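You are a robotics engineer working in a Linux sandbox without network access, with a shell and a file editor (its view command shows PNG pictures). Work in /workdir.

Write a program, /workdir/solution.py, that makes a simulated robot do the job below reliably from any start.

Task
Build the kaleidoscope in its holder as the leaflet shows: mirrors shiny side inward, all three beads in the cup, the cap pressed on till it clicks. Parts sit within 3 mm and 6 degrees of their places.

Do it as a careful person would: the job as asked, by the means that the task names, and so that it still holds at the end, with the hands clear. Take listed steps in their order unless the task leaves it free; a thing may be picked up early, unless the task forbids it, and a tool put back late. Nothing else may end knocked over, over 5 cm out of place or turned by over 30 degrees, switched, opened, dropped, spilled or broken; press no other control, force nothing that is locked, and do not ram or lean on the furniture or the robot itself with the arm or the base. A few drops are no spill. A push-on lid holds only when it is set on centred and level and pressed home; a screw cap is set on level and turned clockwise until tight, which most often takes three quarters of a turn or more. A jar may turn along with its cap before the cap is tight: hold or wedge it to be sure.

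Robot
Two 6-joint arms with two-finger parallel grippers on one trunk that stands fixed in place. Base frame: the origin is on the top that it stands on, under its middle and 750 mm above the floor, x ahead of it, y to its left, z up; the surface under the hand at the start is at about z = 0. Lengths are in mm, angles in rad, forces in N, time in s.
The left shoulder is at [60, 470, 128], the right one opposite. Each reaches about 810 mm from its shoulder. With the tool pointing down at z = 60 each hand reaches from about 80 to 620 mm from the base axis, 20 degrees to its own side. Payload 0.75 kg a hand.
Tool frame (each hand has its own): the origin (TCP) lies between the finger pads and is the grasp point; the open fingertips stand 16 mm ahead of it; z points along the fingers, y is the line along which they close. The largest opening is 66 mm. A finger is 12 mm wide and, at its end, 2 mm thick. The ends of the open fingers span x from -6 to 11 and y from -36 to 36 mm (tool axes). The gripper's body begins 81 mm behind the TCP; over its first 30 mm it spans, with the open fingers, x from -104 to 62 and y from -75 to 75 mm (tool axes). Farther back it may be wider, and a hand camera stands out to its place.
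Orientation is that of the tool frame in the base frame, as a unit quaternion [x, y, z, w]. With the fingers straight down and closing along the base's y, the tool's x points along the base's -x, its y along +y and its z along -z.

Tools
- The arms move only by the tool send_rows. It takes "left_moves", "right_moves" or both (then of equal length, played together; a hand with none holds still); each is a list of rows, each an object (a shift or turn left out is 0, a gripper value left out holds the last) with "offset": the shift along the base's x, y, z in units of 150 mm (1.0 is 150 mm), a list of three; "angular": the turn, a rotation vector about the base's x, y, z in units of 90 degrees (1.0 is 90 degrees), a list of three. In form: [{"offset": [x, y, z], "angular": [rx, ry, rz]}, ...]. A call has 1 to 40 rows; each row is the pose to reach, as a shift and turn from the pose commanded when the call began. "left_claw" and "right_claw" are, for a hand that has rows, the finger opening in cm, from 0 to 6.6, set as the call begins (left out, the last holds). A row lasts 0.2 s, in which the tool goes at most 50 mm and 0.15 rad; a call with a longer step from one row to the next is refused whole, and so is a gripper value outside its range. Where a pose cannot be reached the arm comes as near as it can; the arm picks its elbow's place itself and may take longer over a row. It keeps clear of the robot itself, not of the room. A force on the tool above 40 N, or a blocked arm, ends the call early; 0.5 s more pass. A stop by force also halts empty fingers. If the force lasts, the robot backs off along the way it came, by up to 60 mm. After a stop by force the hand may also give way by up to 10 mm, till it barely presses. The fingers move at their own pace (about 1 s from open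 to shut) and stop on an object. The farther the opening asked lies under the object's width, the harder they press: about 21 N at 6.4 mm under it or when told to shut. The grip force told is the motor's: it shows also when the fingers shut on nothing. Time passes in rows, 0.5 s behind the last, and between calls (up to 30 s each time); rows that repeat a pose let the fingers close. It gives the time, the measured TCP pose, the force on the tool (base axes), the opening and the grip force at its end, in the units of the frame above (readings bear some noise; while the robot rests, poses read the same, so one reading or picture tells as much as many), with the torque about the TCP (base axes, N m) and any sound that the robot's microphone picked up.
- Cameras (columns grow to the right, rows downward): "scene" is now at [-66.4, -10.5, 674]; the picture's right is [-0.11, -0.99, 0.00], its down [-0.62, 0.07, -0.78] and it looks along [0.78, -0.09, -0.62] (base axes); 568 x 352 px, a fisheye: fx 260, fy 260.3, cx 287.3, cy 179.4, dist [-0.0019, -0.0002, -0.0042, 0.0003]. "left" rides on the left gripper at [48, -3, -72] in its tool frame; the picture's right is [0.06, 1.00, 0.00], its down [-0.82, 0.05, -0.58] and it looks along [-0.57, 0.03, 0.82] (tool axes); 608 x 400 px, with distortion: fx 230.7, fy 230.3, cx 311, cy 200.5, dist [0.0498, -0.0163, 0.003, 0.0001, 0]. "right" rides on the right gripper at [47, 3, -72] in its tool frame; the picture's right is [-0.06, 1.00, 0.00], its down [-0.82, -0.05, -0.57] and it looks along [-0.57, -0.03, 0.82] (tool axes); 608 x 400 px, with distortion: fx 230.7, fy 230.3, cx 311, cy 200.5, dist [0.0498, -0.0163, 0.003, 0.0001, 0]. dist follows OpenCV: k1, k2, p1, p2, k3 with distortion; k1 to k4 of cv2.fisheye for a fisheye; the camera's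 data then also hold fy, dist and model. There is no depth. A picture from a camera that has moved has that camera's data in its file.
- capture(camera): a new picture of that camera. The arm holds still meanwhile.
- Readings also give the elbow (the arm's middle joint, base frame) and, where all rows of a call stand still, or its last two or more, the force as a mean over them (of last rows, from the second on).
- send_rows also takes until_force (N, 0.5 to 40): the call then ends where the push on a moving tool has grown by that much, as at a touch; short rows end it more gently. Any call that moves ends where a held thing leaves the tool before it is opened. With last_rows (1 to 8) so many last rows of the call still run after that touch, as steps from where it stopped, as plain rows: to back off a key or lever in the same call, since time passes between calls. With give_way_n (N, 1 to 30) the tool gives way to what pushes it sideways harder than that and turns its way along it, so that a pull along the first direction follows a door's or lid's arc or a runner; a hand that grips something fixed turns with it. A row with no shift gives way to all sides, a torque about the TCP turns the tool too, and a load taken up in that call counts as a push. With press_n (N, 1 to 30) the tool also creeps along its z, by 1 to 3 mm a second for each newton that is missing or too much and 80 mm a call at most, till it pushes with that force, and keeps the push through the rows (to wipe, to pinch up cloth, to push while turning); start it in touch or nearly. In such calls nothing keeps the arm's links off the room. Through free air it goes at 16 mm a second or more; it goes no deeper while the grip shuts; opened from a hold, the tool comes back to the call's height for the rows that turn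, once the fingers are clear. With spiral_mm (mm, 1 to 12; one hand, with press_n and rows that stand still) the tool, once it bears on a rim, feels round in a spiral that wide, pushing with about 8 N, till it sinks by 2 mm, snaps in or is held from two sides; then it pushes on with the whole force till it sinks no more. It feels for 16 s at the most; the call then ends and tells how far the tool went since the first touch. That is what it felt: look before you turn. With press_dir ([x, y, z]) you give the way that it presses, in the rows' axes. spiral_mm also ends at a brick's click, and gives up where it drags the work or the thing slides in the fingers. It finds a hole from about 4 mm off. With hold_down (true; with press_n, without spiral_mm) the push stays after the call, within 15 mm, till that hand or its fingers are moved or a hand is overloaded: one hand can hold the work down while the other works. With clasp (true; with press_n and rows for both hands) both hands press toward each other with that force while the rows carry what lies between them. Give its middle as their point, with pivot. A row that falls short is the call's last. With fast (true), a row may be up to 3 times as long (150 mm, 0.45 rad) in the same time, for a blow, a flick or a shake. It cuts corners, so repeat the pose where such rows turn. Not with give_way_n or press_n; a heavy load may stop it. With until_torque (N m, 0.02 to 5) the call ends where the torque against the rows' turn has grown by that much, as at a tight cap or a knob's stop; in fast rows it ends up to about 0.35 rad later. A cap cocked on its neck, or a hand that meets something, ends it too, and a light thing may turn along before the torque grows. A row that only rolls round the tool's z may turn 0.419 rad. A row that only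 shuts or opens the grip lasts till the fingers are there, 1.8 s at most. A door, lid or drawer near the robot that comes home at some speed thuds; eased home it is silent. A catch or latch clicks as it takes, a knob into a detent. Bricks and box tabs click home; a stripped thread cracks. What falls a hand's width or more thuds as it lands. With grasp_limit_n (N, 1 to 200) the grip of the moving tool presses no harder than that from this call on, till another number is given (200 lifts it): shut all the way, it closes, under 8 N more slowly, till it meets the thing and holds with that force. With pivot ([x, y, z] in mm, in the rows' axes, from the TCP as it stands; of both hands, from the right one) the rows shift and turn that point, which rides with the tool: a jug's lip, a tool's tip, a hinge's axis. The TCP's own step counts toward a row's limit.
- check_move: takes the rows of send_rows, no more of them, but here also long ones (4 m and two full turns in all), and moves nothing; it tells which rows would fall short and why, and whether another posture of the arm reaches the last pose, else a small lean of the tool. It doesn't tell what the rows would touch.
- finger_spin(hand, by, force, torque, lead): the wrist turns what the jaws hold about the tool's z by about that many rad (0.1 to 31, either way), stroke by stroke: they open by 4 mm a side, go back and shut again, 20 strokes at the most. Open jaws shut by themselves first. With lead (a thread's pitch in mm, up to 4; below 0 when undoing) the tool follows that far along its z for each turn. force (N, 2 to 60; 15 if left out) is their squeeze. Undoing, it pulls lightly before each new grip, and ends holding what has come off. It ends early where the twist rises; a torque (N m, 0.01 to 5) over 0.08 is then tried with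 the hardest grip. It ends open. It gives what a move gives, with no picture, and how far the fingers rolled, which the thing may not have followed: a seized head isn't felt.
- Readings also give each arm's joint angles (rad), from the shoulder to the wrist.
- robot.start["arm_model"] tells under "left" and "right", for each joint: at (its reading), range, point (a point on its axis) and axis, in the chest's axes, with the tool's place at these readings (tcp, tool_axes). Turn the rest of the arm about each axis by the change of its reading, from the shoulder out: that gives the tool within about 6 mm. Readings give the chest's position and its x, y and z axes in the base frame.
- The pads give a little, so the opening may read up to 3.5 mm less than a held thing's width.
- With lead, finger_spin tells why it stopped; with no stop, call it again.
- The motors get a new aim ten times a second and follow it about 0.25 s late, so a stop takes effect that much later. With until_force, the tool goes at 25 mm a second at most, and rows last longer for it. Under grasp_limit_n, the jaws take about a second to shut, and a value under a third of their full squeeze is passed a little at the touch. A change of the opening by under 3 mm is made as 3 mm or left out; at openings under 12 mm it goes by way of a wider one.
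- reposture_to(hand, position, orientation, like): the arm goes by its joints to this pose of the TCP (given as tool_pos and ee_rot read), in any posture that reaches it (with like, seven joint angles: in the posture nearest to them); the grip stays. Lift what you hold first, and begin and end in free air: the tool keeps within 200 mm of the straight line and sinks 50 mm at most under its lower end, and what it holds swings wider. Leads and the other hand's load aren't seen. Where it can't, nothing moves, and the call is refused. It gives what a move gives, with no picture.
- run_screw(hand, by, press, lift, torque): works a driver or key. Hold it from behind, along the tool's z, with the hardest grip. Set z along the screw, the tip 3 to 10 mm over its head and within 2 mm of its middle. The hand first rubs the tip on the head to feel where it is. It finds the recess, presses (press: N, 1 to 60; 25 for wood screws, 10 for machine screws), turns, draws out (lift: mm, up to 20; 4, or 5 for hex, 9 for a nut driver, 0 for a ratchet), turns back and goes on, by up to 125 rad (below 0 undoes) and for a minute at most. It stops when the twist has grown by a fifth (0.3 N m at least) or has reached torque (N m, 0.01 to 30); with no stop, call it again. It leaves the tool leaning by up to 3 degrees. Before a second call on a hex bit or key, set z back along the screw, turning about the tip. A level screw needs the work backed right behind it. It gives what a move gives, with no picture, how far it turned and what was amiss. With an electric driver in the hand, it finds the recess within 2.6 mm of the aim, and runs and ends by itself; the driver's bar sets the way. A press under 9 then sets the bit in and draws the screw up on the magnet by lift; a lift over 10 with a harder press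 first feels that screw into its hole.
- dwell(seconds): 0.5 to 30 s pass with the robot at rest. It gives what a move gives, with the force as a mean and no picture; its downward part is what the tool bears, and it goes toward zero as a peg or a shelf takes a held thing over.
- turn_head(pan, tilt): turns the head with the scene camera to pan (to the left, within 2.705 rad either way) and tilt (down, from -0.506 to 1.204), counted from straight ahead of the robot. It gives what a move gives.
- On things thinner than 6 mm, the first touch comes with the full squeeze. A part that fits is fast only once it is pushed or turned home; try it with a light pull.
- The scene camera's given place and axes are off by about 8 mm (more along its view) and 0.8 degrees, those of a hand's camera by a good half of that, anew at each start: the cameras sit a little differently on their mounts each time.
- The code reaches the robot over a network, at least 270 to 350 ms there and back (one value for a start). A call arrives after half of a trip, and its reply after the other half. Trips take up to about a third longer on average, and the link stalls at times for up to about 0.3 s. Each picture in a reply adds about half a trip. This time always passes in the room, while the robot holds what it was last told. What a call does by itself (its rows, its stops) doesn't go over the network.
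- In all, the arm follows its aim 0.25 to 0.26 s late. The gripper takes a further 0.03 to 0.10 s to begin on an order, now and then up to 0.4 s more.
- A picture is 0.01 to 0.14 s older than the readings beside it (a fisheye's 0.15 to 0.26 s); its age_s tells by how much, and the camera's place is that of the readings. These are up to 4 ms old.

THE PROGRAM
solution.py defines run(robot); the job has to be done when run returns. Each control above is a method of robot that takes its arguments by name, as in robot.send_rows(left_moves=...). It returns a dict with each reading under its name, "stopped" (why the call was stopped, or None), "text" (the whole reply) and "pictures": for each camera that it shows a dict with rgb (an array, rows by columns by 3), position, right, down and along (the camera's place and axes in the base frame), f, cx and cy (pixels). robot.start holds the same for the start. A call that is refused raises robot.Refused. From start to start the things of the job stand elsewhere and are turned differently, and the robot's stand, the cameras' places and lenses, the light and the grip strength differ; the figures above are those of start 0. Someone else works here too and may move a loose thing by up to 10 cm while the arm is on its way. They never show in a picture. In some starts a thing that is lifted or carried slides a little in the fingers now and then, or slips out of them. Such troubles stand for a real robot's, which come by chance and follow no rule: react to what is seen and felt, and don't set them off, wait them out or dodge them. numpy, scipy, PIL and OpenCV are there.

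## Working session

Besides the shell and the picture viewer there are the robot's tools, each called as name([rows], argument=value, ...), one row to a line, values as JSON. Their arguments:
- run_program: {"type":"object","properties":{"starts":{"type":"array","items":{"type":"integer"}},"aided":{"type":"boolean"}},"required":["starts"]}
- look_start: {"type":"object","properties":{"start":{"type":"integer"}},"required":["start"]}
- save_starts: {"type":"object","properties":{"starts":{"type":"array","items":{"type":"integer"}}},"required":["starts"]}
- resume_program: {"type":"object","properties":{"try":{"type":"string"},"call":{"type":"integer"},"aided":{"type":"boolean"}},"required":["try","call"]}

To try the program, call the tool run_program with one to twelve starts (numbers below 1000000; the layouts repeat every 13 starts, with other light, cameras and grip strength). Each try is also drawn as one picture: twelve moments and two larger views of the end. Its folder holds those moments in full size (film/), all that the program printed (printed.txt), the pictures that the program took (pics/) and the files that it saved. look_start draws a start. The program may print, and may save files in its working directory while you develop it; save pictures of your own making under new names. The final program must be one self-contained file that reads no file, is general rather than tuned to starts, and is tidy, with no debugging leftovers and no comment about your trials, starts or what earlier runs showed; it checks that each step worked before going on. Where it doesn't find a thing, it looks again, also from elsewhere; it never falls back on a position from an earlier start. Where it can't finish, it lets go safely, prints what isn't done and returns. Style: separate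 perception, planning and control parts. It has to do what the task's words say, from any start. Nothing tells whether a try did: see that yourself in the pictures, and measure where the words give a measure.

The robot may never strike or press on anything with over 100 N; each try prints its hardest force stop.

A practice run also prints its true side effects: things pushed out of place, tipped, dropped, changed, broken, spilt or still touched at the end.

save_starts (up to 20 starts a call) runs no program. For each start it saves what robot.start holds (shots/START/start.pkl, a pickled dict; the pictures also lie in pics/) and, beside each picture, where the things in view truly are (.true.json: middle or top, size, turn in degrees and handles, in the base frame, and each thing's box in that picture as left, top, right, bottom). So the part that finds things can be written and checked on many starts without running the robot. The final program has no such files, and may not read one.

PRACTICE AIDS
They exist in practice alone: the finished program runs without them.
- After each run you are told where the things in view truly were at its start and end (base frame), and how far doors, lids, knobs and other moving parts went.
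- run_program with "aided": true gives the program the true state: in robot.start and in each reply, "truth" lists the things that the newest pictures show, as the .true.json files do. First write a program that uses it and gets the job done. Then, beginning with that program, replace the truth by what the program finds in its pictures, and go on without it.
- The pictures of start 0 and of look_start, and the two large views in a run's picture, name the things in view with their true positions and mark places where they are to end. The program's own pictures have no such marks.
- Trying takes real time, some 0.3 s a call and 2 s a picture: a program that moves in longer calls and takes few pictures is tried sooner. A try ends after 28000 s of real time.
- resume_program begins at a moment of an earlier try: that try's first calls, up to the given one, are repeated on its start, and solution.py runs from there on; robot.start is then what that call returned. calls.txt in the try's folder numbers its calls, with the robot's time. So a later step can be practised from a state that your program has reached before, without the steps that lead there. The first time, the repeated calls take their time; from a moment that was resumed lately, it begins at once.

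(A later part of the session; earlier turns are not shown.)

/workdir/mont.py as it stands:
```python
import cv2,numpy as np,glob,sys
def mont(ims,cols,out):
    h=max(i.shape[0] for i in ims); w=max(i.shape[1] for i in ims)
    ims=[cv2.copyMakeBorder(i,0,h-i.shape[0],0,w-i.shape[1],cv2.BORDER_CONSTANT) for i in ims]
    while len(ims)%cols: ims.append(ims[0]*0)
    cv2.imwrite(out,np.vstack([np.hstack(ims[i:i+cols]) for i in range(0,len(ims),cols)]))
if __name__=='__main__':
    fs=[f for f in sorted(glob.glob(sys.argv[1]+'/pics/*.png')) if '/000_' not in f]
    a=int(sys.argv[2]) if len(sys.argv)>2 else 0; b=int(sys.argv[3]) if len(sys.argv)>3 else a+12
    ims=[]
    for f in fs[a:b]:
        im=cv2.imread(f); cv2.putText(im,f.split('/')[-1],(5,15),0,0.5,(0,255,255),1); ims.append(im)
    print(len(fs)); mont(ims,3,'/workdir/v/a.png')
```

```bash
cd /workdir; cat src/d_calibration.py src/e_things.py
```

```text
# ======================================================================================
# Perception: where the cameras and the arms truly are
# ======================================================================================

FINGER_LINES = (([8.82, 2.14, 16], [16.16, 17.83, -20], [1, 0.5, 0]),
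                ([-1.57, -0.03, 16], [-14.48, 3.59, -20], [-1, -1, 0]))


def board_edges(eye):
    """Edges of everything that is fixed on the board."""
    edges = rectangle_edges(BOARD_X, BOARD_Y, BOARD_TOP, board_on_table, 10)
    edges += rectangle_edges(LABEL_X, LABEL_Y, BOARD_TOP, warm_on_board, 8)
    for x, y in RINGS:
        ring = cylinder_outline(eye - [x, y, 0], RING_RADIUS, BOARD_TOP, RING_TOP, wood_on_board, 10)
        edges += [carried(shift([x, y, 0]), edge) for edge in ring[:2]]
    return edges + cylinder_outline(eye, HOLDER_RADIUS, BOARD_TOP, HOLDER_TOP, wood_on_board, 36)


def tube_edges(eye):
    rim = rim_outline(eye, TUBE_RADIUS, TUBE_TOP, 1, tube_edge)
    return [rim, *side_outlines(eye, TUBE_RADIUS, HOLDER_TOP + 5, TUBE_TOP, tube_edge, 5)]


def untouched_board_edges(eye):
    return board_edges(eye) + tube_edges(eye)


def finger_edges(opening):
    edges = []
    for (tip, root, outward), way in itertools.product(FINGER_LINES, (1, -1)):
        ends = (np.array([tip, root]) + opening / 2 * Y) * [1, way, 1]
        edge = straight_edge(*ends, np.multiply(outward, [1, way, 1]), finger_edge, 2.5)
        edges.append(part_of(edge, slice(1, None)))
    return edges


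def hide_fingers(view, mount, opening):
    """Marks what the hand's own fingers cover."""
    tool = view.pose @ inverse(mount)
    for way in (1, -1):
        corners = (np.array([line[:2] for line in FINGER_LINES]) + opening / 2 * Y) * [1, way, 1]
        (outer_tip, outer_root), (inner_tip, inner_root) = view.project(place(tool, corners))
        view.hide(np.array([outer_root + [way * 900, 0], outer_root, outer_tip, inner_tip,
                            inner_tip + 9 * (inner_root - inner_tip), [way * 999, 999]]))


def locate_camera(view, model, covariance, reach):
    """Moves a view's pose and lens until the model's edges fit, from several starts if in doubt.

    Returns what the edges alone say, as an information matrix and the offset from the
    fitted pose and lens that they would favour, and how many of them fit.
    """
    pose, lens, prior = view.pose, view.lens, np.linalg.inv(covariance)

    def descend(change):
        for pixels in narrowing(min(reach, 16)):
            view.pose, view.lens = pose @ from_twist(change[:6]), lens + change[6:]
            match = view.match(model(view.eye()), pixels)
            spread = ((match.pixels - view.centre) * match.normals).sum(1)
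            slopes = np.column_stack([-view.sensitivity(match, view.pose), spread, match.normals])
            step, information = robust_step(slopes, match.misses, prior, change, max(0.5, pixels / 7))
            change = change + step
        return int((np.abs(match.misses - slopes @ step) < 0.8).sum()), change, information

    others = 0 if reach < 12 else int(min(reach / 4, 7))
    starts = np.random.default_rng(0).multivariate_normal(np.zeros(9), covariance, others)
    count, change, information = max(map(descend, [np.zeros(9), *starts, *-starts]),
                                     key=lambda fit: fit[0] - fit[1] @ prior @ fit[1] / 2)
    view.pose, view.lens = pose @ from_twist(change[:6]), lens + change[6:]
    information = information / 2 + 1e-3 * prior
    return information, np.linalg.solve(information, prior @ change / 2), count


class Calibration:
    """Fits one arm's errors to all that its camera has seen of the board and of its fingers."""

    Sighting = namedtuple('Sighting', 'joints pose lens favoured information')
    UNMODELLED = np.diag(np.array([0.3, 0.3, 0.3, 0.001, 0.001, 0.001, 1e-5, 1e-3, 1e-3]) ** 2)

    def __init__(self, model):
        self.model = model
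        self.forget()

    def forget(self):
        self.sightings, self.covariance = [], np.diag(self.model.SPREAD ** 2)
        self.model.errors = np.zeros(len(self.covariance))

    def linearised(self, joints, pose, lens):
        """Offset of the modelled camera from a pose and lens, and its slope over the errors.

        Without joints the pose is that of the camera on the tool.
        """
        model, steps = self.model, 1e-3 * self.model.SPREAD
        errors = model.errors + np.vstack([0 * steps, np.diag(steps)])
        cameras = model.mount(errors) if joints is None else model.camera(joints, errors)
        offsets = np.hstack([to_twist(inverse(pose) @ cameras), errors[:, model.LENS] - lens])
        return offsets[0], (offsets[1:] - offsets[0]).T / steps

    def sight(self, view, joints, model):
        """Fits a view to a model's edges and learns from it; returns how many of them fit."""
        pose, lens = view.pose, view.lens
        slopes = self.linearised(joints, pose, lens)[1]
        covariance = slopes @ self.covariance @ slopes.T + 2 * self.UNMODELLED
        doubt = np.sqrt(np.diag(covariance))
        reach = 2.5 * view.focal[0] * (doubt[:2].max() / (90 if joints is None else 300)
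                                       + doubt[3:5].max())
        information, favoured, count = locate_camera(view, model, covariance, reach)
        if joints is not None and DEBUG > 1: print('  sight', self.model.side, 'reach %.1f' % reach, count, to_twist(inverse(pose) @ view.pose) * [1, 1, 1, 57, 57, 57])  #D
        if count < 20:
            view.pose, view.lens = pose, lens
            return count
        information = np.linalg.inv(np.linalg.inv(information) + self.UNMODELLED)
        self.sightings.append(self.Sighting(joints, view.pose, view.lens, favoured, information))
        self.refit()
        return count

    def view_of(self, shot):
        """A picture as a view from where its camera is believed to have been."""
        model = self.model
        joints = model.read_picture(shot.picture)
        view = View(shot.picture, model.camera(joints), model.errors[model.LENS])
        hide_fingers(view, model.mount(), shot.opening)
        view.balance()
        return view

    def look(self, shot, landmarks=board_edges):
        """Learns from a picture and returns it as a view."""
        self.sight(self.view_of(shot), self.model.read_picture(shot.picture), landmarks)
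        return self.view_of(shot)

    def look_at_fingers(self, shot):
        view = View(shot.picture, self.model.mount(), self.model.errors[self.model.LENS])
        view.grey = self.view_of(shot).grey
        self.sight(view, None, lambda eye: finger_edges(shot.opening))

    def survey(self, shots):
        """Calibrates afresh from pictures taken with empty fingers; returns them as views."""
        results = []
        for first in range(len(shots)):
            self.forget()
            for shot in shots[first:] + shots[:first] + shots[first:first + 1]:
                self.look_at_fingers(shot)
                self.look(shot, untouched_board_edges)
            views = [self.view_of(shot) for shot in shots]
            share = np.mean([view.share(untouched_board_edges(view.eye())) for view in views])
            if DEBUG: print('  survey', self.model.side, first, 'share %.2f' % share, 'errors %.1f' % np.abs(self.model.errors / self.model.SPREAD).max())  #D
            results.append((share, views, self.sightings, self.covariance, self.model.errors))
            if share > 0.7:
                break
        share, views, self.sightings, self.covariance, self.model.errors = max(
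            results, key=lambda result: result[0])
        if share < 0.5:
            raise Trouble(f'the {self.model.side} camera does not make out the board')
        return views

    def refit(self):
        """One robust Gauss-Newton step over all sightings."""
        model = self.model
        prior = np.diag(model.SPREAD ** -2.0)
        curvature, gradient = prior.copy(), prior @ model.errors
        for seen in self.sightings:
            offset, slopes = self.linearised(seen.joints, seen.pose, seen.lens)
            cost = offset @ seen.information @ offset
            weight = 1.0 if seen is self.sightings[-1] else 1 / (1 + cost / 25)
            pull = weight * slopes.T @ seen.information
            curvature += pull @ slopes
            gradient += pull @ (offset - seen.favoured)
        self.covariance = np.linalg.inv(curvature)
        model.errors = model.errors - self.covariance @ gradient
# ======================================================================================
# Perception: the board, the leaflet and the parts
# ======================================================================================


def sweep(view, edges, poses, gap):
    """Rates many poses of a model by the colours at a gap to either side of its edges."""
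    ratings = []
    for edge in edges:
        inner, outer = (view.colour_at(place(poses, edge.points + way * gap * edge.outward))
                        for way in (-1, 1))
        ratings.append(edge.test(inner, outer))
    return np.hstack(ratings).mean(1)


def cooler_inside(inner, outer):
    return ramp(warmth(outer) - warmth(inner), 0.02, 0.25)


def find_board(picture):
    """The board's pose in the robot's frame and the scene picture as a view in the board's."""
    view = View(picture, camera_pose(picture))
    outline = rectangle_edges(BOARD_X, BOARD_Y, BOARD_TOP, cooler_inside, 70)
    axis = straight_edge(60 * Z, 130 * Z, X, lambda inner, _: ramp(blueness(inner), 0.3, 0.6), 20)
    board = shift([450, 0, 0])
    for span, step, yaws in ((240, 10, range(-12, 13, 4)), (12, 2, (-4, 0, 4))):
        x, y, yaw = grid(*[np.arange(-span, span + 1, step)] * 2, yaws)
        poses = board @ shift(np.column_stack([x, y, 0 * x])) @ yawed(yaw)
        ratings = sweep(view, outline, poses, step + 3) + sweep(view, [axis], poses, 0) / 2
        board = poses[(ratings - 1.5 * np.abs(poses[:, 0, 1])).argmax()]
    if DEBUG > 1: print('board', ratings.max())  #D
    if ratings.max() < 0.7:
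        raise Trouble('the board is not in sight')
    view.pose = inverse(board) @ view.pose
    view.balance()
    doubt = np.array([8, 8, 10, 0.015, 0.015, 0.015, 0.003, 0.5, 0.5])
    locate_camera(view, untouched_board_edges, np.diag(doubt ** 2), 8)
    return board, view


def find_leaflet(view):
    """The middle of the leaflet's lower edge, from the white plate on which it stands."""
    plate = rectangle_edges((-LEAFLET_DEPTH, 0), (-LEAFLET_WIDTH / 2, LEAFLET_WIDTH / 2), 1, cooler_inside, 25)
    outline = [plate[0], *(part_of(edge, edge.points[:, 0] < -25) for edge in plate[2:])]
    leaflet = shift([BOARD_X[0] - 70, 0, 0])
    for spans, step in (((80, 260, 12), 8), ((10, 10, 3), 2)):
        x, y, yaw = grid(*[np.arange(-span, span + 0.1, stride)
                           for span, stride in zip(spans, (step, step, step / 4))])
        poses = leaflet @ shift(np.column_stack([x, y, 0 * x])) @ yawed(yaw)
        ratings = sweep(view, outline, poses, step + 3)
        leaflet = poses[ratings.argmax()]
    if DEBUG > 1: print('leaflet', ratings.max())  #D
    if ratings.max() < 0.25:
        raise Trouble('the leaflet is not in sight')
    return leaflet


def paleness(colour):
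    return colour[..., 2] - 0.5 * np.maximum(blueness(colour), 0)


# What sets a part off from its surroundings: a colour feature, its least value and its step.
TINTS = {'collar': (redness, 0.6, 0.4), 'cap': (yellowness, 0.4, 0.3), 'cup': (paleness, -0.5, 0.09),
         'red bead': (redness, 0.5, 0.35), 'yellow bead': (yellowness, 0.35, 0.25),
         'green bead': (greenness, 0.25, 0.2), 'mirror': (greenness, 0.1, 0.18)}
# The share of a part's outline that must fit for it to count as found.
SURE = {'collar': 0.5, 'cap': 0.5, 'cup': 0.62, **dict.fromkeys(BEADS, 0.75)}
Fit = namedtuple('Fit', 'pose share')


def tint_test(name):
    feature, least, step = TINTS[kind_of(name)]
    return lambda inner, outer: (ramp(feature(inner) - feature(outer), step / 4, step)
                                 * ramp(feature(inner), least - step / 2, least + step / 2))


def bead_outline(eye, test):
    way, distance = unit(eye), max(np.linalg.norm(eye), 2 * BEAD_RADIUS)
    frame = np.eye(4)
    frame[:3, :3] = Rotation.align_vectors(way, Z)[0].as_matrix()
    near = BEAD_RADIUS ** 2 / distance
    return [carried(frame, circle_edge(np.sqrt(BEAD_RADIUS ** 2 - near ** 2), near, test, 24))]


def any_contrast(inner, outer):
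    return ramp(np.abs(inner - outer).max(-1), 0.08, 0.25) * 0.6


def mirror_outline(eye, test):
    """The borders of the faces in sight. The one toward x is shiny, the others are green."""
    half, axes = MIRROR_SIZE / 2, np.eye(3)

    def shows(axis, way):
        return way * eye[axis] > half[axis]

    edges = []
    for (face, beside), way, side in itertools.product(itertools.permutations(range(3), 2),
                                                       (1, -1), (1, -1)):
        middle = (way * axes[face] + side * axes[beside]) * half
        along = axes[3 - face - beside] * half
        if not shows(face, way) or along[0]:
            continue
        edge = straight_edge(middle - along, middle + along, side * axes[beside], test, 3)
        if (face, way) == (0, 1):
            if not shows(beside, side) or unit(eye)[0] > 0.85:
                edges.append(edge._replace(test=any_contrast))
        elif not shows(beside, side) or (beside, side) == (0, 1):
            if unit(eye)[0] <= 0.85:
                edges.append(edge._replace(thin=True))
    return edges


def green_in_the_dark(inner, outer):
    return ramp(inner[..., 1] - outer[..., 1], 0.1, 0.4) * ramp(greenness(inner), 0.03, 0.15)


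def seated_mirror_outline(eye):
    """All that shows of a mirror inside the tube: its top."""
    half = MIRROR_SIZE / 2
    sides = rectangle_edges(half[0] * np.array([-1, 1]), (2 - half[1], half[1] - 2), half[2],
                            green_in_the_dark, 2)
    return [edge._replace(thin=True) for edge in sides[:2]]


def outline_of(name):
    """A function from the eye's place, in a part's frame, to the part's edges."""
    test, half = tint_test(name), height_of(name) / 2

    def outline(eye):
        if name in BEADS:
            return bead_outline(eye, test)
        if kind_of(name) == 'mirror':
            return mirror_outline(eye, test)
        if name == 'cup':
            rims = [circle_edge(RADIUS[name], half, test), circle_edge(CUP_BORE, half, test, inward=True)]
            return [*(rim._replace(thin=True) for rim in rims),
                    *side_outlines(eye, RADIUS[name], CUP_FOOT - half, half, test),
                    rim_outline(eye, FOOT_RADIUS[name], -half, -1, test)]
        edges = cylinder_outline(eye, RADIUS[name], -half, half, test)
        if name == 'cap' and eye[2] > half:
            edges[0] = edges[0]._replace(thin=True)
            edges.append(circle_edge(CAP_WINDOW, half, test, inward=True)._replace(thin=True))
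        return edges

    return outline


def doubt(sideways, upward, tilt, turn=0.0):
    """Spread of a pose, from millimetres and degrees."""
    return np.array([sideways, sideways, upward, *np.radians([tilt, tilt, turn])]) + 1e-4


def fit_pose(views, outline, pose, spread, reach=6):
    """Moves a model until its outline fits the views, and tells which share of it does.

    A seventh unknown is the number of pixels by which blur has swollen the outline.
    """
    prior, change = np.diag(np.append(spread, 0.4) ** -2.0), np.zeros(7)
    for pixels in narrowing(reach):
        moved = pose @ from_twist(change[:6])
        matches = [view.match([carried(moved, edge) for edge in outline(view.eye(moved))], pixels)
                   for view in views]
        slopes = np.vstack([view.sensitivity(match, moved) for view, match in zip(views, matches)])
        slopes = np.column_stack([slopes, np.ones(len(slopes))])
        misses = np.concatenate([match.misses for match in matches]) - change[6]
        redundancy = max(1, len(misses) / 20 / len(views))
        step = robust_step(slopes, misses, redundancy * prior, change, max(0.5, pixels / 7))[0]
        change = change + step
    fitting = np.split(np.abs(misses - slopes @ step) < 1, np.cumsum([len(match.misses) for match in matches]))
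    shares = sorted(fits.sum() / max(match.expected, 20) for fits, match in zip(fitting, matches))
    if DEBUG > 2: print('   swell %.2f' % change[6], np.round(shares, 2))  #D
    return Fit(pose @ from_twist(change[:6]), np.mean(shares[len(shares) // 3:]))


def track(views, outline, pose, spread, enough=0.65):
    """Fits a model from its believed pose and, if that will not do, from poses around it."""
    best = fit_pose(views, outline, pose, spread, 8)
    for offset in np.random.default_rng(0).normal(0, 2.5 * spread, (12, 6)):
        if best.share >= enough:
            break
        fit = fit_pose(views, outline, pose @ from_twist(offset), 2 * spread, 12)
        if fit.share > best.share + 0.12:
            best = fit_pose(views, outline, fit.pose, spread, 3)
    return best


def hide_part(view, name, pose):
    """Marks what a part covers, so that it is not taken for what lies behind it."""
    points = np.vstack([edge.points + 2 * edge.outward for edge in outline_of(name)(view.eye(pose))])
    view.hide(cv2.convexHull(view.project(place(pose, points)).astype(np.float32))[:, 0])


def resting_poses(name, spot):
    """How a round part may stand near a spot: on the board, across its edge or beside it."""
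    limits = np.array([BOARD_X, BOARD_Y])
    beyond = np.abs(spot - limits.mean(1)) - np.ptp(limits, axis=1) / 2
    axis, foot, half = beyond.argmax(), FOOT_RADIUS[name], HEIGHT[name] / 2
    poses = []
    if beyond[axis] < 5:
        poses.append(shift([*spot, BOARD_TOP + half]))
    if beyond[axis] > foot - 5:
        poses.append(shift([*spot, half]))
    if 0 < beyond[axis] < foot + 10 and foot:
        tilt = np.arctan(BOARD_TOP / (foot + max(beyond[axis] - half / 3, 0)))
        outward = np.eye(3)[axis] * np.sign(spot[axis])
        poses.append(from_twist([*spot, foot * np.sin(tilt) + half * np.cos(tilt), *np.cross(Z, outward) * tilt]))
    return poses


def likely_spots(views, name, count=8):
    """Places where the top of a round part seems to show in the views, best first."""
    cell, (feature, least, step) = 2.0, TINTS[name]
    x, y = np.meshgrid(np.arange(BOARD_X[0] - 130, BOARD_X[1] + 40, cell),
                       np.arange(BOARD_Y[0] - 80, BOARD_Y[1] + 80, cell))
    beyond = np.max([BOARD_X[0] - x, x - BOARD_X[1], np.abs(y) - BOARD_Y[1]], 0)
    top = BEAD_RADIUS if name in BEADS else HEIGHT[name]
    points = np.stack([x, y, top + BOARD_TOP * ramp(beyond, FOOT_RADIUS[name] + 1, 0)], -1)
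    radii = np.hypot(*np.mgrid[-20:21, -20:21]) * cell - RADIUS[name]
    on, off = (radii < -0.5) & (radii > (-9 if name in BEADS else -3.5)), np.abs(radii - 6) < 3
    kernel = on / on.sum() - 0.6 * off / off.sum()
    votes, voters = np.zeros(x.shape), np.ones(x.shape)
    for view in views:
        values, seen = feature(view.colour_at(points)), view.sees(points)
        contrast = ramp(values - cv2.GaussianBlur(values, None, 8 / cell), 0, 0.7 * step)
        evidence = contrast * (values > least - step / 2) * seen
        votes += np.maximum(cv2.filter2D(evidence, -1, kernel), 0) ** 2
        voters += seen
    votes = votes / voters * (np.hypot(x, y) > HOLDER_RADIUS + RADIUS[name] - 4)
    for stand in STANDS:
        votes[(np.abs(x - stand[0]) < 12) & (np.abs(y - stand[1]) < 23)] = 0
    peaks = np.flatnonzero((votes == cv2.dilate(votes, np.ones((9, 9)))) & (votes > 0.005))
    return points.reshape(-1, 3)[peaks[np.argsort(-votes.flat[peaks])[:count]], :2]


def find_round_part(views, name):
    """The best fit of a round part that stands anywhere in the views."""
    fits = [Fit(None, 0.0)]
    for spot in likely_spots(views, name):
        for pose in resting_poses(name, spot):
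            near = [view for view in views if view.sees(origin(pose)[None], 10)[0]]
            if near:
                fits.append(fit_pose(near, outline_of(name), pose, doubt(5, 1, 0.5 + tilt_of(pose) / 5), 4))
                if DEBUG > 1: print('    ', name, origin(fits[-1].pose), len(near), '%.2f' % fits[-1].share)  #D
    return max(fits, key=lambda fit: fit.share)


def find_standing_mirror(views, stand):
    """The best fit of a mirror in a stand, whichever way it faces."""
    upright = shift([*stand, BOARD_TOP + MIRROR_SIZE[2] / 2])
    near = [view for view in views if view.sees(origin(upright)[None])[0]] or views
    return max((fit_pose(near, outline_of('mirror'), upright @ yawed(yaw), doubt(1, 0.3, 0.7, 1), 4)
                for yaw in (0, 180)), key=lambda fit: fit.share)


def find_bead_in_cup(view, name, cup):
    x, y = grid(*[np.arange(-16, 17, 2.0)] * 2)
    poses = cup @ shift(np.column_stack([x, y, 0 * x]))
    ratings = sweep(view, outline_of(name)(view.eye(cup)), poses, 2.5)
    return fit_pose([view], outline_of(name), poses[ratings.argmax()], doubt(2, 2, 0), 4)
```

```bash
cd /workdir; cat src/f_space.py src/g_plans.py
```

```text
# ======================================================================================
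# Planning: free space and routes
# ======================================================================================
# An arm is a set of balls, each with the gap that it needs. A clearance is the smallest
# ratio of true gap to needed gap: 1 is comfortable, 0 is a touch.

Obstacle = namedtuple('Obstacle', 'pose half round')
Load = namedtuple('Load', 'name pose')

# x, y (outward from the pad), z, radius, needed gap
FINGER_BALLS = np.array([[3.4 + x, y, z, radius, need]
                         for spread, y, z, radius, need in ((4, 1, 15, 1.3, 3), (5, 2.2, 10, 2.4, 3),
                                                            (6, 4, 3, 4, 4), (7.5, 6, -7, 6.5, 4),
                                                            (9.5, 9, -20, 9.5, 5), (16, 11, -38, 13, 6),
                                                            (16, 12, -58, 15, 8))
                         for x in (-spread, 0, spread)])
BODY_BALLS = np.array([[x, y, -88, 18, 12] for x in (-15, 20) for y in range(-60, 61, 24)]
                      + [[49, y, -77, 20, 9] for y in (-12, 12)]
                      + [[x, 0, -104, 30, 12] for x in (-80, -45)]
                      + [[0, 0, z, 38, 12] for z in (-125, -160, -200)], float)
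UPPER_ARM_BALLS = np.array([[0, 0, z, 30, 15] for z in range(90, 301, 35)], float)
FOREARM_BALLS = np.array([[x, 0, 0, 34, 15] for x in range(0, 281, 40)], float)
FINGERTIPS = 18
TRAVEL_GAP = 18.0
JOINT_LEVERS = np.array([600.0, 600.0, 450.0, 200.0, 230.0, 110.0])


def hand_balls(opening):
    fingers = (FINGER_BALLS + [0, opening / 2, 0, 0, 0])[:, None] * [[1] * 5, [1, -1, 1, 1, 1]]
    return np.vstack([fingers.reshape(-1, 5), BODY_BALLS])


def part_shape(name, pose):
    if name in MIRRORS:
        return Obstacle(pose, MIRROR_SIZE / 2, False)
    return Obstacle(pose, np.array([RADIUS[name], RADIUS[name], HEIGHT[name] / 2]), True)


def load_balls(load):
    half = part_shape(*load).half
    radius = np.clip(half.min(), 6, 11)
    axes = [np.linspace(-inner, inner, int(2 * inner / radius / 1.5) + 2)
            for inner in np.maximum(half - radius, 0)]
    points = np.unique(np.column_stack(grid(*axes)), axis=0)
    return np.column_stack([place(load.pose, points), np.tile([radius, 3], (len(points), 1))])


def upright_cylinder(x, y, radius, top):
    return Obstacle(shift([x, y, top / 2]), np.array([radius, radius, top / 2]), True)


def gaps(points, obstacle):
    """Signed distances from points to an obstacle."""
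    local = np.abs((points - origin(obstacle.pose)) @ obstacle.pose[:3, :3])
    if obstacle.round:
        local = np.stack([np.hypot(local[..., 0], local[..., 1]), local[..., 2]], -1)
    beyond = local - (obstacle.half[1:] if obstacle.round else obstacle.half)
    return np.linalg.norm(np.maximum(beyond, 0), axis=-1) + np.minimum(beyond.max(-1), 0)


def arm_balls(model, joints, opening, load=None):
    """Centres (... x n x 3), radii and needed gaps of an arm's balls."""
    frames = model.frames(joints)
    hand = hand_balls(opening) if load is None else np.vstack([hand_balls(opening), load_balls(load)])
    groups = ((6, hand), (2, FOREARM_BALLS), (1, UPPER_ARM_BALLS))
    centres = [place(frames[..., link, :, :], balls[:, :3]) for link, balls in groups]
    sizes = np.vstack([balls[:, 3:] for _, balls in groups])
    return np.concatenate(centres, -2), sizes[:, 0], sizes[:, 1]


class Space:
    """Where one arm may be, with a given opening and load, among obstacles and the other arm."""

    ARM_TO_ARM = 40.0

    def __init__(self, model, obstacles, opening, load=None, other_arm=None):
        self.model, self.obstacles, self.opening, self.load = model, obstacles, opening, load
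        self.other_arm = other_arm

    def clearance(self, joints, least_need=0.0):
        """Clearances of postures (n x 6).

        With a least need the arm is on the move: it keeps above any loose part, wherever that
        may have been put. Otherwise its fingertips may touch the board.
        """
        valid = ~np.isnan(joints).any(-1)
        result = np.full(valid.shape, -np.inf)
        if not valid.any():
            return result
        centres, radii, needs = arm_balls(self.model, joints[valid], self.opening, self.load)
        nearest = centres[..., 2] - BOARD_TOP
        if least_need:
            nearest -= max(HEIGHT.values()) - 8
        else:
            nearest[:, :FINGERTIPS] = np.inf
        for obstacle in self.obstacles:
            nearest = np.minimum(nearest, gaps(centres, obstacle))
        result[valid] = ((nearest - radii) / np.maximum(needs, least_need)).min(1)
        if self.other_arm is not None:
            theirs, their_radii = self.other_arm[0][::2], self.other_arm[1][::2]
            apart = np.linalg.norm(centres[:, ::2, None] - theirs, axis=-1)
            apart = (apart - radii[::2, None] - their_radii).min((1, 2))
            result[valid] = np.minimum(result[valid], apart / self.ARM_TO_ARM)
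        return result

    def route(self, start, goal):
        """Corners of the shortest free path found between two postures, or None."""
        nodes = np.vstack([start, goal, self.detours(start, goal)])
        ends = self.clearance(nodes[:2], TRAVEL_GAP)
        lengths = np.linalg.norm((nodes[:, None] - nodes) * JOINT_LEVERS, axis=2)
        vias = range(2, len(nodes))
        paths = [(0, 1), *((0, i, 1) for i in vias),
                 *((0, i, j, 1) for i, j in itertools.permutations(vias, 2))]
        paths.sort(key=lambda path: lengths[path[:-1], path[1:]].sum() + 40 * len(path))
        known = {}

        def free(i, j):
            if (i, j) not in known:
                known[i, j] = self.passable(nodes[i], nodes[j], nodes[:2], ends)
            return known[i, j]

        for path in paths:
            legs = list(zip(path, path[1:]))
            if free(*legs[0]) and free(*legs[-1]) and all(free(*leg) for leg in legs):
                return nodes[list(path)]
            if len(known) > 600:
                break
        return None

    def passable(self, first, last, ends, end_clearances):
        """Whether a leg is clear; near the path's ends it need only be as clear as they are."""
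        count = int(np.linalg.norm((last - first) * JOINT_LEVERS) / 12) + 3
        joints = np.linspace(first, last, count)
        away = np.linalg.norm((joints[:, None] - ends) * JOINT_LEVERS, axis=2)
        wanted = np.minimum(1, (end_clearances - 0.15 + away / 250).min(1))
        if self.load is not None and self.load.name not in BEADS:
            tilts = tilt_of(self.model.tool(np.vstack([ends, joints])) @ self.load.pose)
            if tilts[2:].max() > tilts[:2].max() + 25:
                return False
        return bool((self.clearance(joints, TRAVEL_GAP) >= wanted).all())

    def detours(self, start, goal):
        """Clear postures above, behind and between two postures."""
        tools = self.model.tool(np.array([start, goal]))
        poses = []
        for tool in tools:
            homeward = unit((origin(self.model.base) - origin(tool)) * [1, 1, 0])
            poses += [shift(up * Z + back * homeward) @ tool
                      for up in (0, 30, 70, 130, 200) for back in (0, 50, 120) if up or back]
        random = np.random.default_rng(0)
        headings = np.degrees(np.arctan2(tools[:, 1, 2], tools[:, 0, 2]))
        leans = 180 - tilt_of(tools)
        for _ in range(120):
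            share = random.uniform()
            spot = share * origin(tools[0]) + (1 - share) * origin(tools[1]) + random.normal(0, 70, 3)
            spot[2] = random.uniform(180, 400)
            heading = np.dot([share, 1 - share], headings) + random.normal(0, 15)
            poses.append(shift(spot) @ pointing(heading, np.dot([share, 1 - share], leans)))
        joints = self.model.solve(np.array(poses))
        return joints[self.clearance(joints, TRAVEL_GAP) > 1][:70]
# ======================================================================================
# Planning: grasps, placements and viewpoints
# ======================================================================================

Pick = namedtuple('Pick', 'score side tool opening')

FINGER_CORNER = np.array([8.4, 0.0, 16.0])
PAD = np.array([3.4, 0.0, 9.0])
APPROACH, LIFT, HOVER_GAP = 75.0, 40.0, 14.0
# Where the fingers' lowest corner takes a part: so far past its axis and above its underside.
GRIP = {'collar': (3.0, 5.0), 'cup': (3.0, 15.0), 'cap': (4.5, 19.0), 'mirror': (4.0, 101.0),
        **dict.fromkeys(BEADS, (0.5, 1.8))}
# Heights of a part's middle: where the hand lets it go, and where it belongs.
RELEASE = {'collar': 87.0, 'cup': 152.0, 'cap': 153.5, **dict.fromkeys(BEADS, 172.0)}
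SEAT = {'collar': 85.5, 'cup': 152.0, 'cap': 152.5}


def slot_pose(facing):
    """A seated mirror whose shiny side looks toward a heading."""
    return yawed(facing) @ shift([-SLOT_APOTHEM, 0, SEATED_TOP - MIRROR_SIZE[2] / 2])


def raised(pose, height):
    return shift(height * Z) @ pose


def backed_off(tool, distance):
    return tool @ shift(-distance * Z)


class Scene:
    """Where things are believed to be: loose parts on the board, built ones on the tube."""

    def __init__(self):
        self.parts, self.built, self.leaflet, self.tube = {}, {}, None, np.eye(4)

    def top(self):
        """Height of what has been built so far."""
        return max([TUBE_TOP] + [pose[2, 3] + height_of(name) / 2 for name, pose in self.built.items()])

    def obstacles(self, without=(), tube=True):
        things = [upright_cylinder(0, 0, HOLDER_RADIUS, HOLDER_TOP)]
        if tube:
            things.append(upright_cylinder(0, 0, TUBE_RADIUS, TUBE_TOP)._replace(
                pose=self.tube @ shift(TUBE_TOP / 2 * Z)))
            things += [part_shape(name, self.tube @ pose) for name, pose in self.built.items()
                       if name in SEAT and name not in without]
        things += [upright_cylinder(x, y, RING_RADIUS, RING_TOP) for x, y in RINGS]
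        things += [Obstacle(shift([x, y, 15]), np.array([10.0, 21.0, 8.0]), False) for x, y in STANDS]
        things += [part_shape(name, pose) for name, pose in self.parts.items() if name not in without]
        if self.leaflet is not None:
            slope = self.leaflet @ about(1, -np.radians(LEAFLET_LEAN))
            length = LEAFLET_HEIGHT / np.cos(np.radians(LEAFLET_LEAN))
            things.append(Obstacle(slope @ shift([-4, 0, length / 2]),
                                   np.array([8, LEAFLET_WIDTH / 2 + 4, length / 2]), False))
            things.append(Obstacle(self.leaflet @ shift([-135, 0, 80]), np.array([60, 155, 80]), False))
        return things


def rate(space, *tool_sets):
    """Scores for candidates, each of which has to take all its poses; -inf if one is not free."""
    postures = [space.model.solve(tools) for tools in tool_sets]
    reached = ~np.isnan(np.sum(postures, (0, 2)))
    postures = [np.where(reached[:, None], joints, np.nan) for joints in postures]
    clearance = np.min([space.clearance(joints) for joints in postures], 0)
    room = np.nan_to_num(np.min([space.model.room(joints) for joints in postures], 0))
    score = 1.5 * np.minimum(clearance, 1) + 0.3 * np.minimum(clearance, 2.5) + 4 * np.minimum(room, 0.28)
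    return np.where(clearance > 0.15, score, -np.inf)


def grip_poses(name, headings, leans):
    """Tool poses in a part's frame for taking it from these sides."""
    past, above = GRIP[kind_of(name)]
    corner = yawed(headings) @ shift([past, 0, above - height_of(name) / 2])
    return corner @ pointing(0, leans) @ shift(-FINGER_CORNER)


def ways_in(scene, name, facing=None, spot=(0.0, 0.0)):
    """Candidate ways for a part onto the tube, as its poses above, halfway and on its seat.

    A round part may come with any turn. A mirror may start tipped in its own plane, about its
    lower end, which shortens the reach. Each way comes with a cost.
    """
    half = height_of(name) / 2
    if facing is None:
        seats = shift([*spot, RELEASE[name]]) @ yawed(np.arange(-180, 180, 5))
        rise = max(scene.top() + HOVER_GAP + half - RELEASE[name], HOVER_GAP)
        return np.array([raised(seats, rise), raised(seats, rise / 2), seats]), 0.0
    tips = np.array([0, 2, -2, 4, -4, 6, -6, 9, -9])
    seats = np.tile(slot_pose(facing), (len(tips), 1, 1))
    rise = TUBE_TOP + HOVER_GAP + 2 * half - SEATED_TOP
    above = raised(seats, rise) @ shift(-half * Z) @ about(0, np.radians(tips)) @ shift(half * Z)
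    return np.array([above, raised(seats, rise - 60), seats]), np.abs(tips) / 12


def tools_for(name, poses, held):
    """Tool poses that bring a held part to poses; a mirror only as deep as the fingers can go."""
    tools = poses @ inverse(held)
    if kind_of(name) == 'mirror':
        corner = place(tools, FINGER_CORNER[None])[..., 0, 2]
        tools = shift(np.multiply.outer(np.maximum(TUBE_TOP + 4.5 - corner, 0), Z)) @ tools
    return tools


def plan_placement(model, scene, name, held, facing=None, spot=(0.0, 0.0)):
    """Score and poses, in the tube's frame, of the best way in for a part that is held thus."""
    ways, costs = ways_in(scene, name, facing, spot)
    width = 2 * RADIUS[name] if facing is None else 30.0
    space = Space(model, scene.obstacles(tube=False), min(width + 10, FULL_OPENING))
    scores = rate(space, *tools_for(name, scene.tube @ ways, held)) - costs
    return scores.max(), ways[:, scores.argmax()]


def ready_pose(name, tool, share=1.0):
    """Where the hand waits before it takes a part, or a share of the way back there."""
    if kind_of(name) == 'mirror':
        return raised(tool, share * LIFT)
    return backed_off(tool, share * APPROACH)


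def rate_picks(model, scene, name, tools, opening, without):
    space = Space(model, scene.obstacles(without), opening)
    return rate(space, tools, ready_pose(name, tools, 0.5), ready_pose(name, tools), raised(tools, LIFT))


def best_of(picks, deed):
    best = max(picks, key=lambda pick: pick.score)
    if best.score == -np.inf:
        raise Trouble(f'there is no free way to {deed}')
    return best


def plan_round_pick(models, scene, name, shunned=()):
    """The best way to take a round part such that the same hand can also put it on."""
    steps = np.arange(20, 53, 4)
    headings, leans = grid(np.arange(-120, 121, 8), steps)
    tools = scene.parts[name] @ grip_poses(name, headings, leans)
    opening = 36.0 if name in BEADS else FULL_OPENING
    picks = []
    for model in models:
        placing = [plan_placement(model, scene, name, inverse(grip))[0]
                   for grip in grip_poses(name, 0 * steps, steps)]
        scores = rate_picks(model, scene, name, tools, opening, [name])
        scores += np.tile(placing, len(tools) // len(steps))
        radial = origin(scene.parts[name]) - origin(model.base)
        off_radial = np.abs(headings - np.degrees(np.arctan2(radial[1], radial[0])))
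        scores -= np.abs(leans - 30) / 40 + off_radial / 150
        for earlier in shunned:
            scores -= 0.5 * (earlier.side == model.side) * (tools[:, :3, 2] @ earlier.tool[:3, 2] > 0.99)
        picks.append(Pick(scores.max(), model.side, tools[scores.argmax()], opening))
    return best_of(picks, f'take the {name}')


def plan_mirror_pick(models, scene, name, facing, gone=(), placings=None):
    """The best way to take a mirror, by its faces or its edges, for one slot."""
    leans = np.arange(20, 63, 2.5)
    picks, placings = [], {} if placings is None else placings
    for model, heading in itertools.product(models, (0, 90, 180, -90)):
        grips = grip_poses(name, np.full(len(leans), heading), leans)
        by_faces = heading % 180 != 0
        tools, opening = scene.parts[name] @ grips, 30.0 if by_faces else 48.0
        scores = rate_picks(model, scene, name, tools, opening, [name, *gone])
        for i in np.flatnonzero(scores > -np.inf):
            key = model.side, heading, i, facing
            if key not in placings:
                placings[key] = plan_placement(model, scene, name, inverse(grips[i]), facing)[0]
            scores[i] += placings[key]
        scores += 0.3 * by_faces - np.abs(leans - 35) / 80
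        picks.append(Pick(scores.max(), model.side, tools[scores.argmax()], opening))
    return max(picks, key=lambda pick: pick.score)


def plan_mirrors(models, scene, names, facings):
    """Which mirror to take next, and for which slot, so that the others can follow."""
    picks, placings = {}, {}

    def score(*step):
        if step not in picks:
            picks[step] = plan_mirror_pick(models, scene, *step, placings)
        return max(picks[step].score, -20)

    def worth(sequence):
        scores = [score(name, facing, frozenset(earlier for earlier, _ in sequence[:i]))
                  for i, (name, facing) in enumerate(sequence)]
        return sum(scores) + min(scores) + 1e-3 * scores[0]

    sequences = [list(zip(order, slots)) for order in itertools.permutations(names)
                 for slots in itertools.permutations(facings)]
    if DEBUG > 1: print(max(sequences, key=worth))  #D
    return max(sequences, key=worth)[0]


def plan_view(space, target, distances, liking, rolls=(0, 45, -45, 90, -90, 135, -135, 165, -165)):
    """The posture that best shows a target to a hand's camera, above the gap between the fingers.

    liking rates the directions (n x 3) from the camera to the target.
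    """
    headings, leans, rolls, distances = grid(np.arange(-150, 151, 12), np.arange(0, 81, 10),
                                             rolls, distances)
    turns, mount = pointing(headings, leans, rolls), space.model.mount()
    ways = (turns @ mount)[:, :3, :3] @ unit(np.array([0, -0.25, 1]))
    tools = shift(target - distances[:, None] * ways - turns[:, :3, :3] @ origin(mount)) @ turns
    joints = space.model.solve(tools)
    scores = liking(ways) - np.abs(rolls) / 900 - (distances - distances.min()) / 400
    scores = np.where(np.isnan(joints).any(1), -np.inf, scores)
    scores += 2 * np.minimum(np.nan_to_num(space.model.room(joints)), 0.15)
    for batch in np.array_split(np.argsort(-scores), len(scores) // 60):
        free = batch[space.clearance(joints[batch], TRAVEL_GAP) > 1.3]
        if len(free):
            return joints[free[0]]
    raise Trouble(f'the {space.model.side} camera cannot get a view of a place')


def toward(heading, dip):
    """A liking for views toward a heading and so many degrees below the level."""
    way = pointing(heading, 90 - dip)[:3, 2]
    return lambda ways: -2 * np.arccos(np.clip(ways @ way, -1, 1))


def onto_face(facing):
    """A liking for views square onto a mirror, better from its green side than from its shiny one."""
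    normal = yawed(facing)[:3, 0]
    return lambda ways: (1.5 * np.minimum(np.abs(ways @ normal), 0.8) + 0.4 * (ways @ normal > 0.35)
                         - 2 * np.abs(ways[:, 2] + 0.45))


def at_dip(dip):
    """A liking for views from any side, so many degrees below the level."""
    return lambda ways: -3 * np.abs(np.arcsin(ways[:, 2]) + np.radians(dip))


def plan_press(models, scene, top):
    """Side and pose for shut fingers whose corner rests on a point over the tube."""
    headings, leans = grid(np.arange(-120, 121, 4), np.arange(0, 50, 2))
    tools = shift(top) @ pointing(headings, leans) @ shift(-FINGER_CORNER)
    picks = []
    for model in models:
        space = Space(model, scene.obstacles(tube=False), 0.0)
        scores = rate(space, raised(tools, 25), tools, raised(tools, -10)) - leans / 40
        picks.append(Pick(scores.max(), model.side, tools[scores.argmax()], 0.0))
    return best_of(picks, 'press on the tube')
```

```bash
cd /workdir; cat src/h_control.py; cat lg.py show.py; ls runs
```

```text
# ======================================================================================
# Control
# ======================================================================================


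class Stopped(Trouble):
    """The robot ended a move early."""


class Arm:
    """Moves one soft arm, leading its joints' sag and friction and correcting by its readings."""

    SAG = np.array([0.0, 2.85, 3.6, 15.0, 9.0, 0.0]) / 1000
    FRICTION = np.array([2.7, 12.5, 9.0, 4.5, 4.5, 6.0]) / 1000
    STIFFNESS = np.array([43.0, 265.0, 227.0, 10.0, 37.0, 10.4])
    JITTER = np.array([0.8, 0.8, 1.2, 2.5, 2.5, 2.5]) / 1000
    TURN_LEVER = 90.0
    SUBSETS = np.array(list(itertools.product((0.0, 1.0), repeat=6)))

    def __init__(self, robot, side):
        self.robot, self.side = robot, side
        self.model = ArmModel(robot.start, side)
        self.calibration = Calibration(self.model)
        self.load, self.sounds = None, set()
        self.take(robot.start)
        self.forget_aim()

    def take(self, reply):
        self.joints = self.model.read(reply)
        self.opening = reply[f'{self.side}_grip_width']
        self.force = np.array(reply[f'{self.side}_ft_force'])
        self.sounds.update(re.findall('snap|click|thud', ' '.join(re.findall('heard:.*', reply['text']))))

    def forget_aim(self):
        """Guesses what the motors are told from where the arm is."""
        self.aim = self.joints - self.SAG * gravity_torques(self.joints)
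        self.play, self.aim_known = np.zeros(6), False

    @property
    def tool(self):
        return self.model.tool(self.joints)

    def fix_aim(self):
        """Commands the guessed aim outright, so that it is known again. Needs free air."""
        pose = self.model.shoulder @ forward(self.aim)
        try:
            self.take(self.robot.reposture_to(
                hand=self.side, position=origin(pose).tolist(), like=self.model.as_read(self.aim),
                orientation=Rotation.from_matrix(pose[:3, :3]).as_quat().tolist()))
        except self.robot.Refused:
            return
        self.aim_known = True

    def send(self, aims, **options):
        """Plays a list of joint aims as rows."""
        while len(aims):
            first, poses = forward(self.aim), forward(aims[:40])
            shifts = origin(poses) - origin(first)
            turns = to_twist(poses @ inverse(first))[:, 3:]
            count = 1 + np.argmax(np.append(np.linalg.norm(turns[1:], axis=1) > 2.7, True))
            rows = [{'offset': (offset / 150).tolist(), 'angular': (turn / (np.pi / 2)).tolist()}
                    for offset, turn in zip(shifts[:count], turns)]
            before = self.joints
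            try:
                reply = self.robot.send_rows(**{f'{self.side}_moves': rows}, **options)
            except self.robot.Refused as refusal:
                raise Stopped(f'a move of the {self.side} arm was refused: {refusal}') from refusal
            self.take(reply)
            if reply['stopped'] or 'out of reach' in reply['text']:
                self.forget_aim()
                print('STOP', reply['text'])  #D
                raise Stopped(f'the {self.side} arm stopped: {reply["stopped"] or "out of reach"}')
            told, went = aims[count - 1] - self.aim, self.joints - before
            self.play = np.clip(self.play + (told - went) / self.FRICTION, -1, 1)
            last = aims[count - 1] - (aims[count - 4] if count > 3 else self.aim)
            driven = (np.abs(went) > 0.004) & (went * last > 0)
            self.play[driven] = np.sign(went[driven])
            self.aim, aims = aims[count - 1], aims[count:]

    def travel(self, corners, pace=1.0):
        """Goes through a route's corners at speed, without feedback."""
        fine = np.vstack([corners[:1]] + [np.linspace(a, b, 41)[1:]
                                          for a, b in zip(corners, corners[1:])])
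        tools = forward(fine)
        steps = to_twist(inverse(tools[:-1]) @ tools[1:])
        effort = np.max([np.linalg.norm(steps[:, :3], axis=1) / 36,
                         np.linalg.norm(steps[:, 3:], axis=1) / 0.11,
                         np.abs(np.diff(fine, axis=0)).max(1) / 0.16], 0) / pace
        covered = np.append(0, np.cumsum(effort))
        count = int(covered[-1]) + 5
        speeds = np.minimum(1, 0.25 * np.minimum(np.arange(1, count + 1), np.arange(count, 0, -1)))
        marks = np.cumsum(speeds) / speeds.sum() * covered[-1]
        path = np.column_stack([np.interp(marks, covered, column) for column in fine.T])
        play, aims = self.play, []
        for previous, joints in zip(np.vstack([corners[:1], path]), path):
            play = np.clip(play + np.clip((joints - previous) / 0.003, -0.8, 0.8), -1, 1)
            aims.append(joints - self.SAG * gravity_torques(joints) + self.FRICTION * play)
        stray = self.aim - (corners[0] - self.SAG * gravity_torques(corners[0])
                            + self.FRICTION * self.play)
        self.send(np.array(aims) + np.outer(np.clip(1 - np.arange(1, count + 1) / 5, 0, 1), stray))

    def miss(self, pose, point):
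        """How far a point on the tool and the tool's turn are from a pose, in world axes."""
        tool = self.tool
        return np.append((place(pose, point[None]) - place(tool, point[None]))[0],
                         to_twist(pose @ inverse(tool))[3:])

    def step_to(self, pose, point, **options):
        """One short move, made with those joints whose moving does more good than harm."""
        goal = self.model.solve(pose)
        if np.isnan(goal).any():
            raise Trouble(f'the {self.side} arm cannot reach a pose on its way')
        lever = jacobian(goal, point) * np.repeat([1, self.TURN_LEVER], 3)[:, None]
        wanted = lever @ (goal - self.joints)
        levers = lever * self.SUBSETS[:, None]
        moves = np.linalg.solve(np.swapaxes(levers, 1, 2) @ levers + np.eye(6),
                                (wanted @ levers)[..., None])[..., 0]
        jitter = self.JITTER * (1 + np.abs(np.sign(moves) - self.play)) * self.SUBSETS
        cost = (((moves @ lever.T - wanted) ** 2).sum(1)
                + ((jitter * np.linalg.norm(lever, axis=0)) ** 2).sum(1) / 2)
        cost[0] = np.inf
        move = moves[cost.argmin()]
        lead = 0.9 * self.FRICTION * (np.sign(move) - self.play) * (move != 0)
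        sag = self.SAG * (gravity_torques(self.joints + move) - gravity_torques(self.joints))
        count = int(max(np.linalg.norm(wanted) / 6, np.abs(move).max() / 0.06)) + 1
        shares = np.append(np.arange(1, count + 1) / count, 1)
        self.send(self.aim + lead + np.outer(shares, move - sag), **options)

    def settle(self, pose, point, tolerance=0.7, tries=6, height=1.5):
        """Corrects until a point on the tool is within a tolerance sideways and in height."""
        for attempt in range(tries + 1):
            miss = self.miss(pose, point)
            there = (np.hypot(*miss[:2]) < tolerance and abs(miss[2]) < height
                     and np.linalg.norm(miss[3:]) < 0.012 + 0.004 * tolerance)
            if there or attempt == tries:
                if DEBUG: print('    settle', attempt, np.round(miss * [1, 1, 1, 57, 57, 57], 1))  #D
                return there
            self.step_to(pose, point)

    def glide(self, start, end, point, stride=12.0, lag=6.0):
        """Moves along a straight line in corrected strides; says whether nothing held it up."""
        way = origin(end) - origin(start)
        count = int(np.linalg.norm(way) / stride) + 1
        turn = np.append(0 * X, to_twist(inverse(start) @ end)[3:])
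        behind = 0.0
        for share in np.arange(1, count + 1) / count:
            pose = shift(share * way) @ start @ from_twist(share * turn)
            self.step_to(pose, point)
            was_behind, behind = behind, self.miss(pose, point)[:3] @ unit(way)
            if DEBUG > 1: print('    glide', np.round(origin(pose), 1), np.round(self.miss(pose, point) * [1, 1, 1, 57, 57, 57], 1), self.force)  #D
            if behind > lag and was_behind > lag / 2:
                return False
        return True

    def set_opening(self, opening, force=200.0):
        """Opens or shuts the fingers and waits for them."""
        options = {f'{self.side}_claw': float(np.clip(opening, 0, FULL_OPENING) / 10)}
        self.send(self.aim[None], grasp_limit_n=force, **options)
        for _ in range(3):
            before = self.opening
            self.send(np.tile(self.aim, (2, 1)))
            if abs(self.opening - before) < 0.3:
                break

    def bear_down(self, point, most):
        """Pushes down with a point on the tool, harder and harder; says whether there was a click."""
        rest, height = self.aim, place(self.tool, point[None])[0, 2]
        per_newton = -jacobian(self.joints, point)[2] / 1000 / self.STIFFNESS
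        self.sounds.clear()
        for force in np.arange(4, most + 1, 3):
            self.send(rest + np.outer([force - 1.5, force, force], per_newton))
            sunk = height - place(self.tool, point[None])[0, 2]
            if DEBUG: print('    press', force, round(sunk, 1), self.force, self.sounds)  #D
            if self.sounds & {'snap', 'click'} or sunk > 12:
                break
        self.send(np.linspace(self.aim, rest, 4))
        return bool(self.sounds & {'snap', 'click'})

    def shoot(self):
        return Shot(self.robot.capture(camera=self.side)['pictures'][self.side], self.opening)

    def look(self):
        """A picture of the hand's camera as a view; it also improves the calibration."""
        return self.calibration.look(self.shoot())


class Arms:
    """Moves both arms along free routes."""

    PARKED = np.array([0.25, -0.15, -0.05, 0.0, 1.6, 0.0])

    def __init__(self, robot, scene):
        self.scene = scene
        self.by_side = {side: Arm(robot, side) for side in SIDES}
        self.models = [arm.model for arm in self]

    def __iter__(self):
        return iter(self.by_side.values())

    def other(self, arm):
        return next(other for other in self if other is not arm)

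    def holder(self, name):
        return next((arm for arm in self if arm.load and arm.load.name == name), None)

    def parked(self, arm):
        return self.PARKED * [-SIDES[arm.side], 1, 1, 1, 1, 1]

    def space(self, arm):
        other = self.other(arm)
        return Space(arm.model, self.scene.obstacles(), arm.opening, arm.load,
                     arm_balls(other.model, other.joints, other.opening, other.load))

    def go(self, arm, joints):
        route = None if np.isnan(joints).any() else self.space(arm).route(arm.joints, joints)
        if route is None:
            raise Trouble(f'the {arm.side} arm has no free route')
        arm.travel(route)

    def park(self, arm):
        if np.abs(arm.joints - self.parked(arm)).max() > 0.1:
            self.go(arm, self.parked(arm))

    def go_alone(self, arm, pose):
        """Takes a tool to a pose, with the other arm out of the way."""
        self.park(self.other(arm))
        self.go(arm, arm.model.solve(pose))

    def go_to_see(self, arm, target, distances, liking, **options):
        self.go(arm, plan_view(self.space(arm), target, distances, liking, **options))

    def withdraw(self, arm):
        """Draws a hand straight back or up until it is in free air."""
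        for _ in range(5):
            space = self.space(arm)
            if space.clearance(arm.joints[None], TRAVEL_GAP)[0] > 0.4:
                break
            tool = arm.tool
            poses = np.array([raised(tool, 30), backed_off(raised(tool, 15), 20), backed_off(tool, 30)])
            scores = space.clearance(arm.model.solve(poses), TRAVEL_GAP) + [bool(arm.load), 0, 0]
            arm.glide(tool, poses[scores.argmax()], PAD, lag=30)
        if not arm.aim_known:
            arm.fix_aim()
import pickle
def load(run):
    out=[]
    with open(f'/workdir/runs/{run}/log.pkl','rb') as f:
        while True:
            try: out.append(pickle.load(f))
            except EOFError: return out
import sys,cv2,numpy as np
from lg import load
from mont import mont
def show(run,ns,out='v/a.png',cols=3):
    L={l[1]:l for l in load(run) if l[0]=='capture'}
    ims=[]
    for n in ns:
        l=L[n]; im=np.ascontiguousarray(l[3]['pictures'][l[2]['camera']]['rgb'][...,::-1]); cv2.putText(im,f'{n} {l[4]}',(5,15),0,0.5,(0,255,255),1); ims.append(im)
    mont(ims,cols,out)
if __name__=='__main__': show(sys.argv[1],[int(a) for a in sys.argv[3:]],f'v/{sys.argv[2]}.png')
002_start1
003_start0
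004_start0
005_start0
005_start5
006_start1
007_start1
009_start0
010_start0
011_start0
012_start0
013_start14
013_start16
013_start17
013_start19
013_start20
013_start21
013_start23
013_start24
014_start17
014_start20
014_start21
014_start24
015_start15
015_start18
015_start22
015_start25
015_start26
015_start27
015_start28
015_start29
015_start30
015_start31
015_start32
015_start33
016_start0
016_start17
016_start20
016_start24
```

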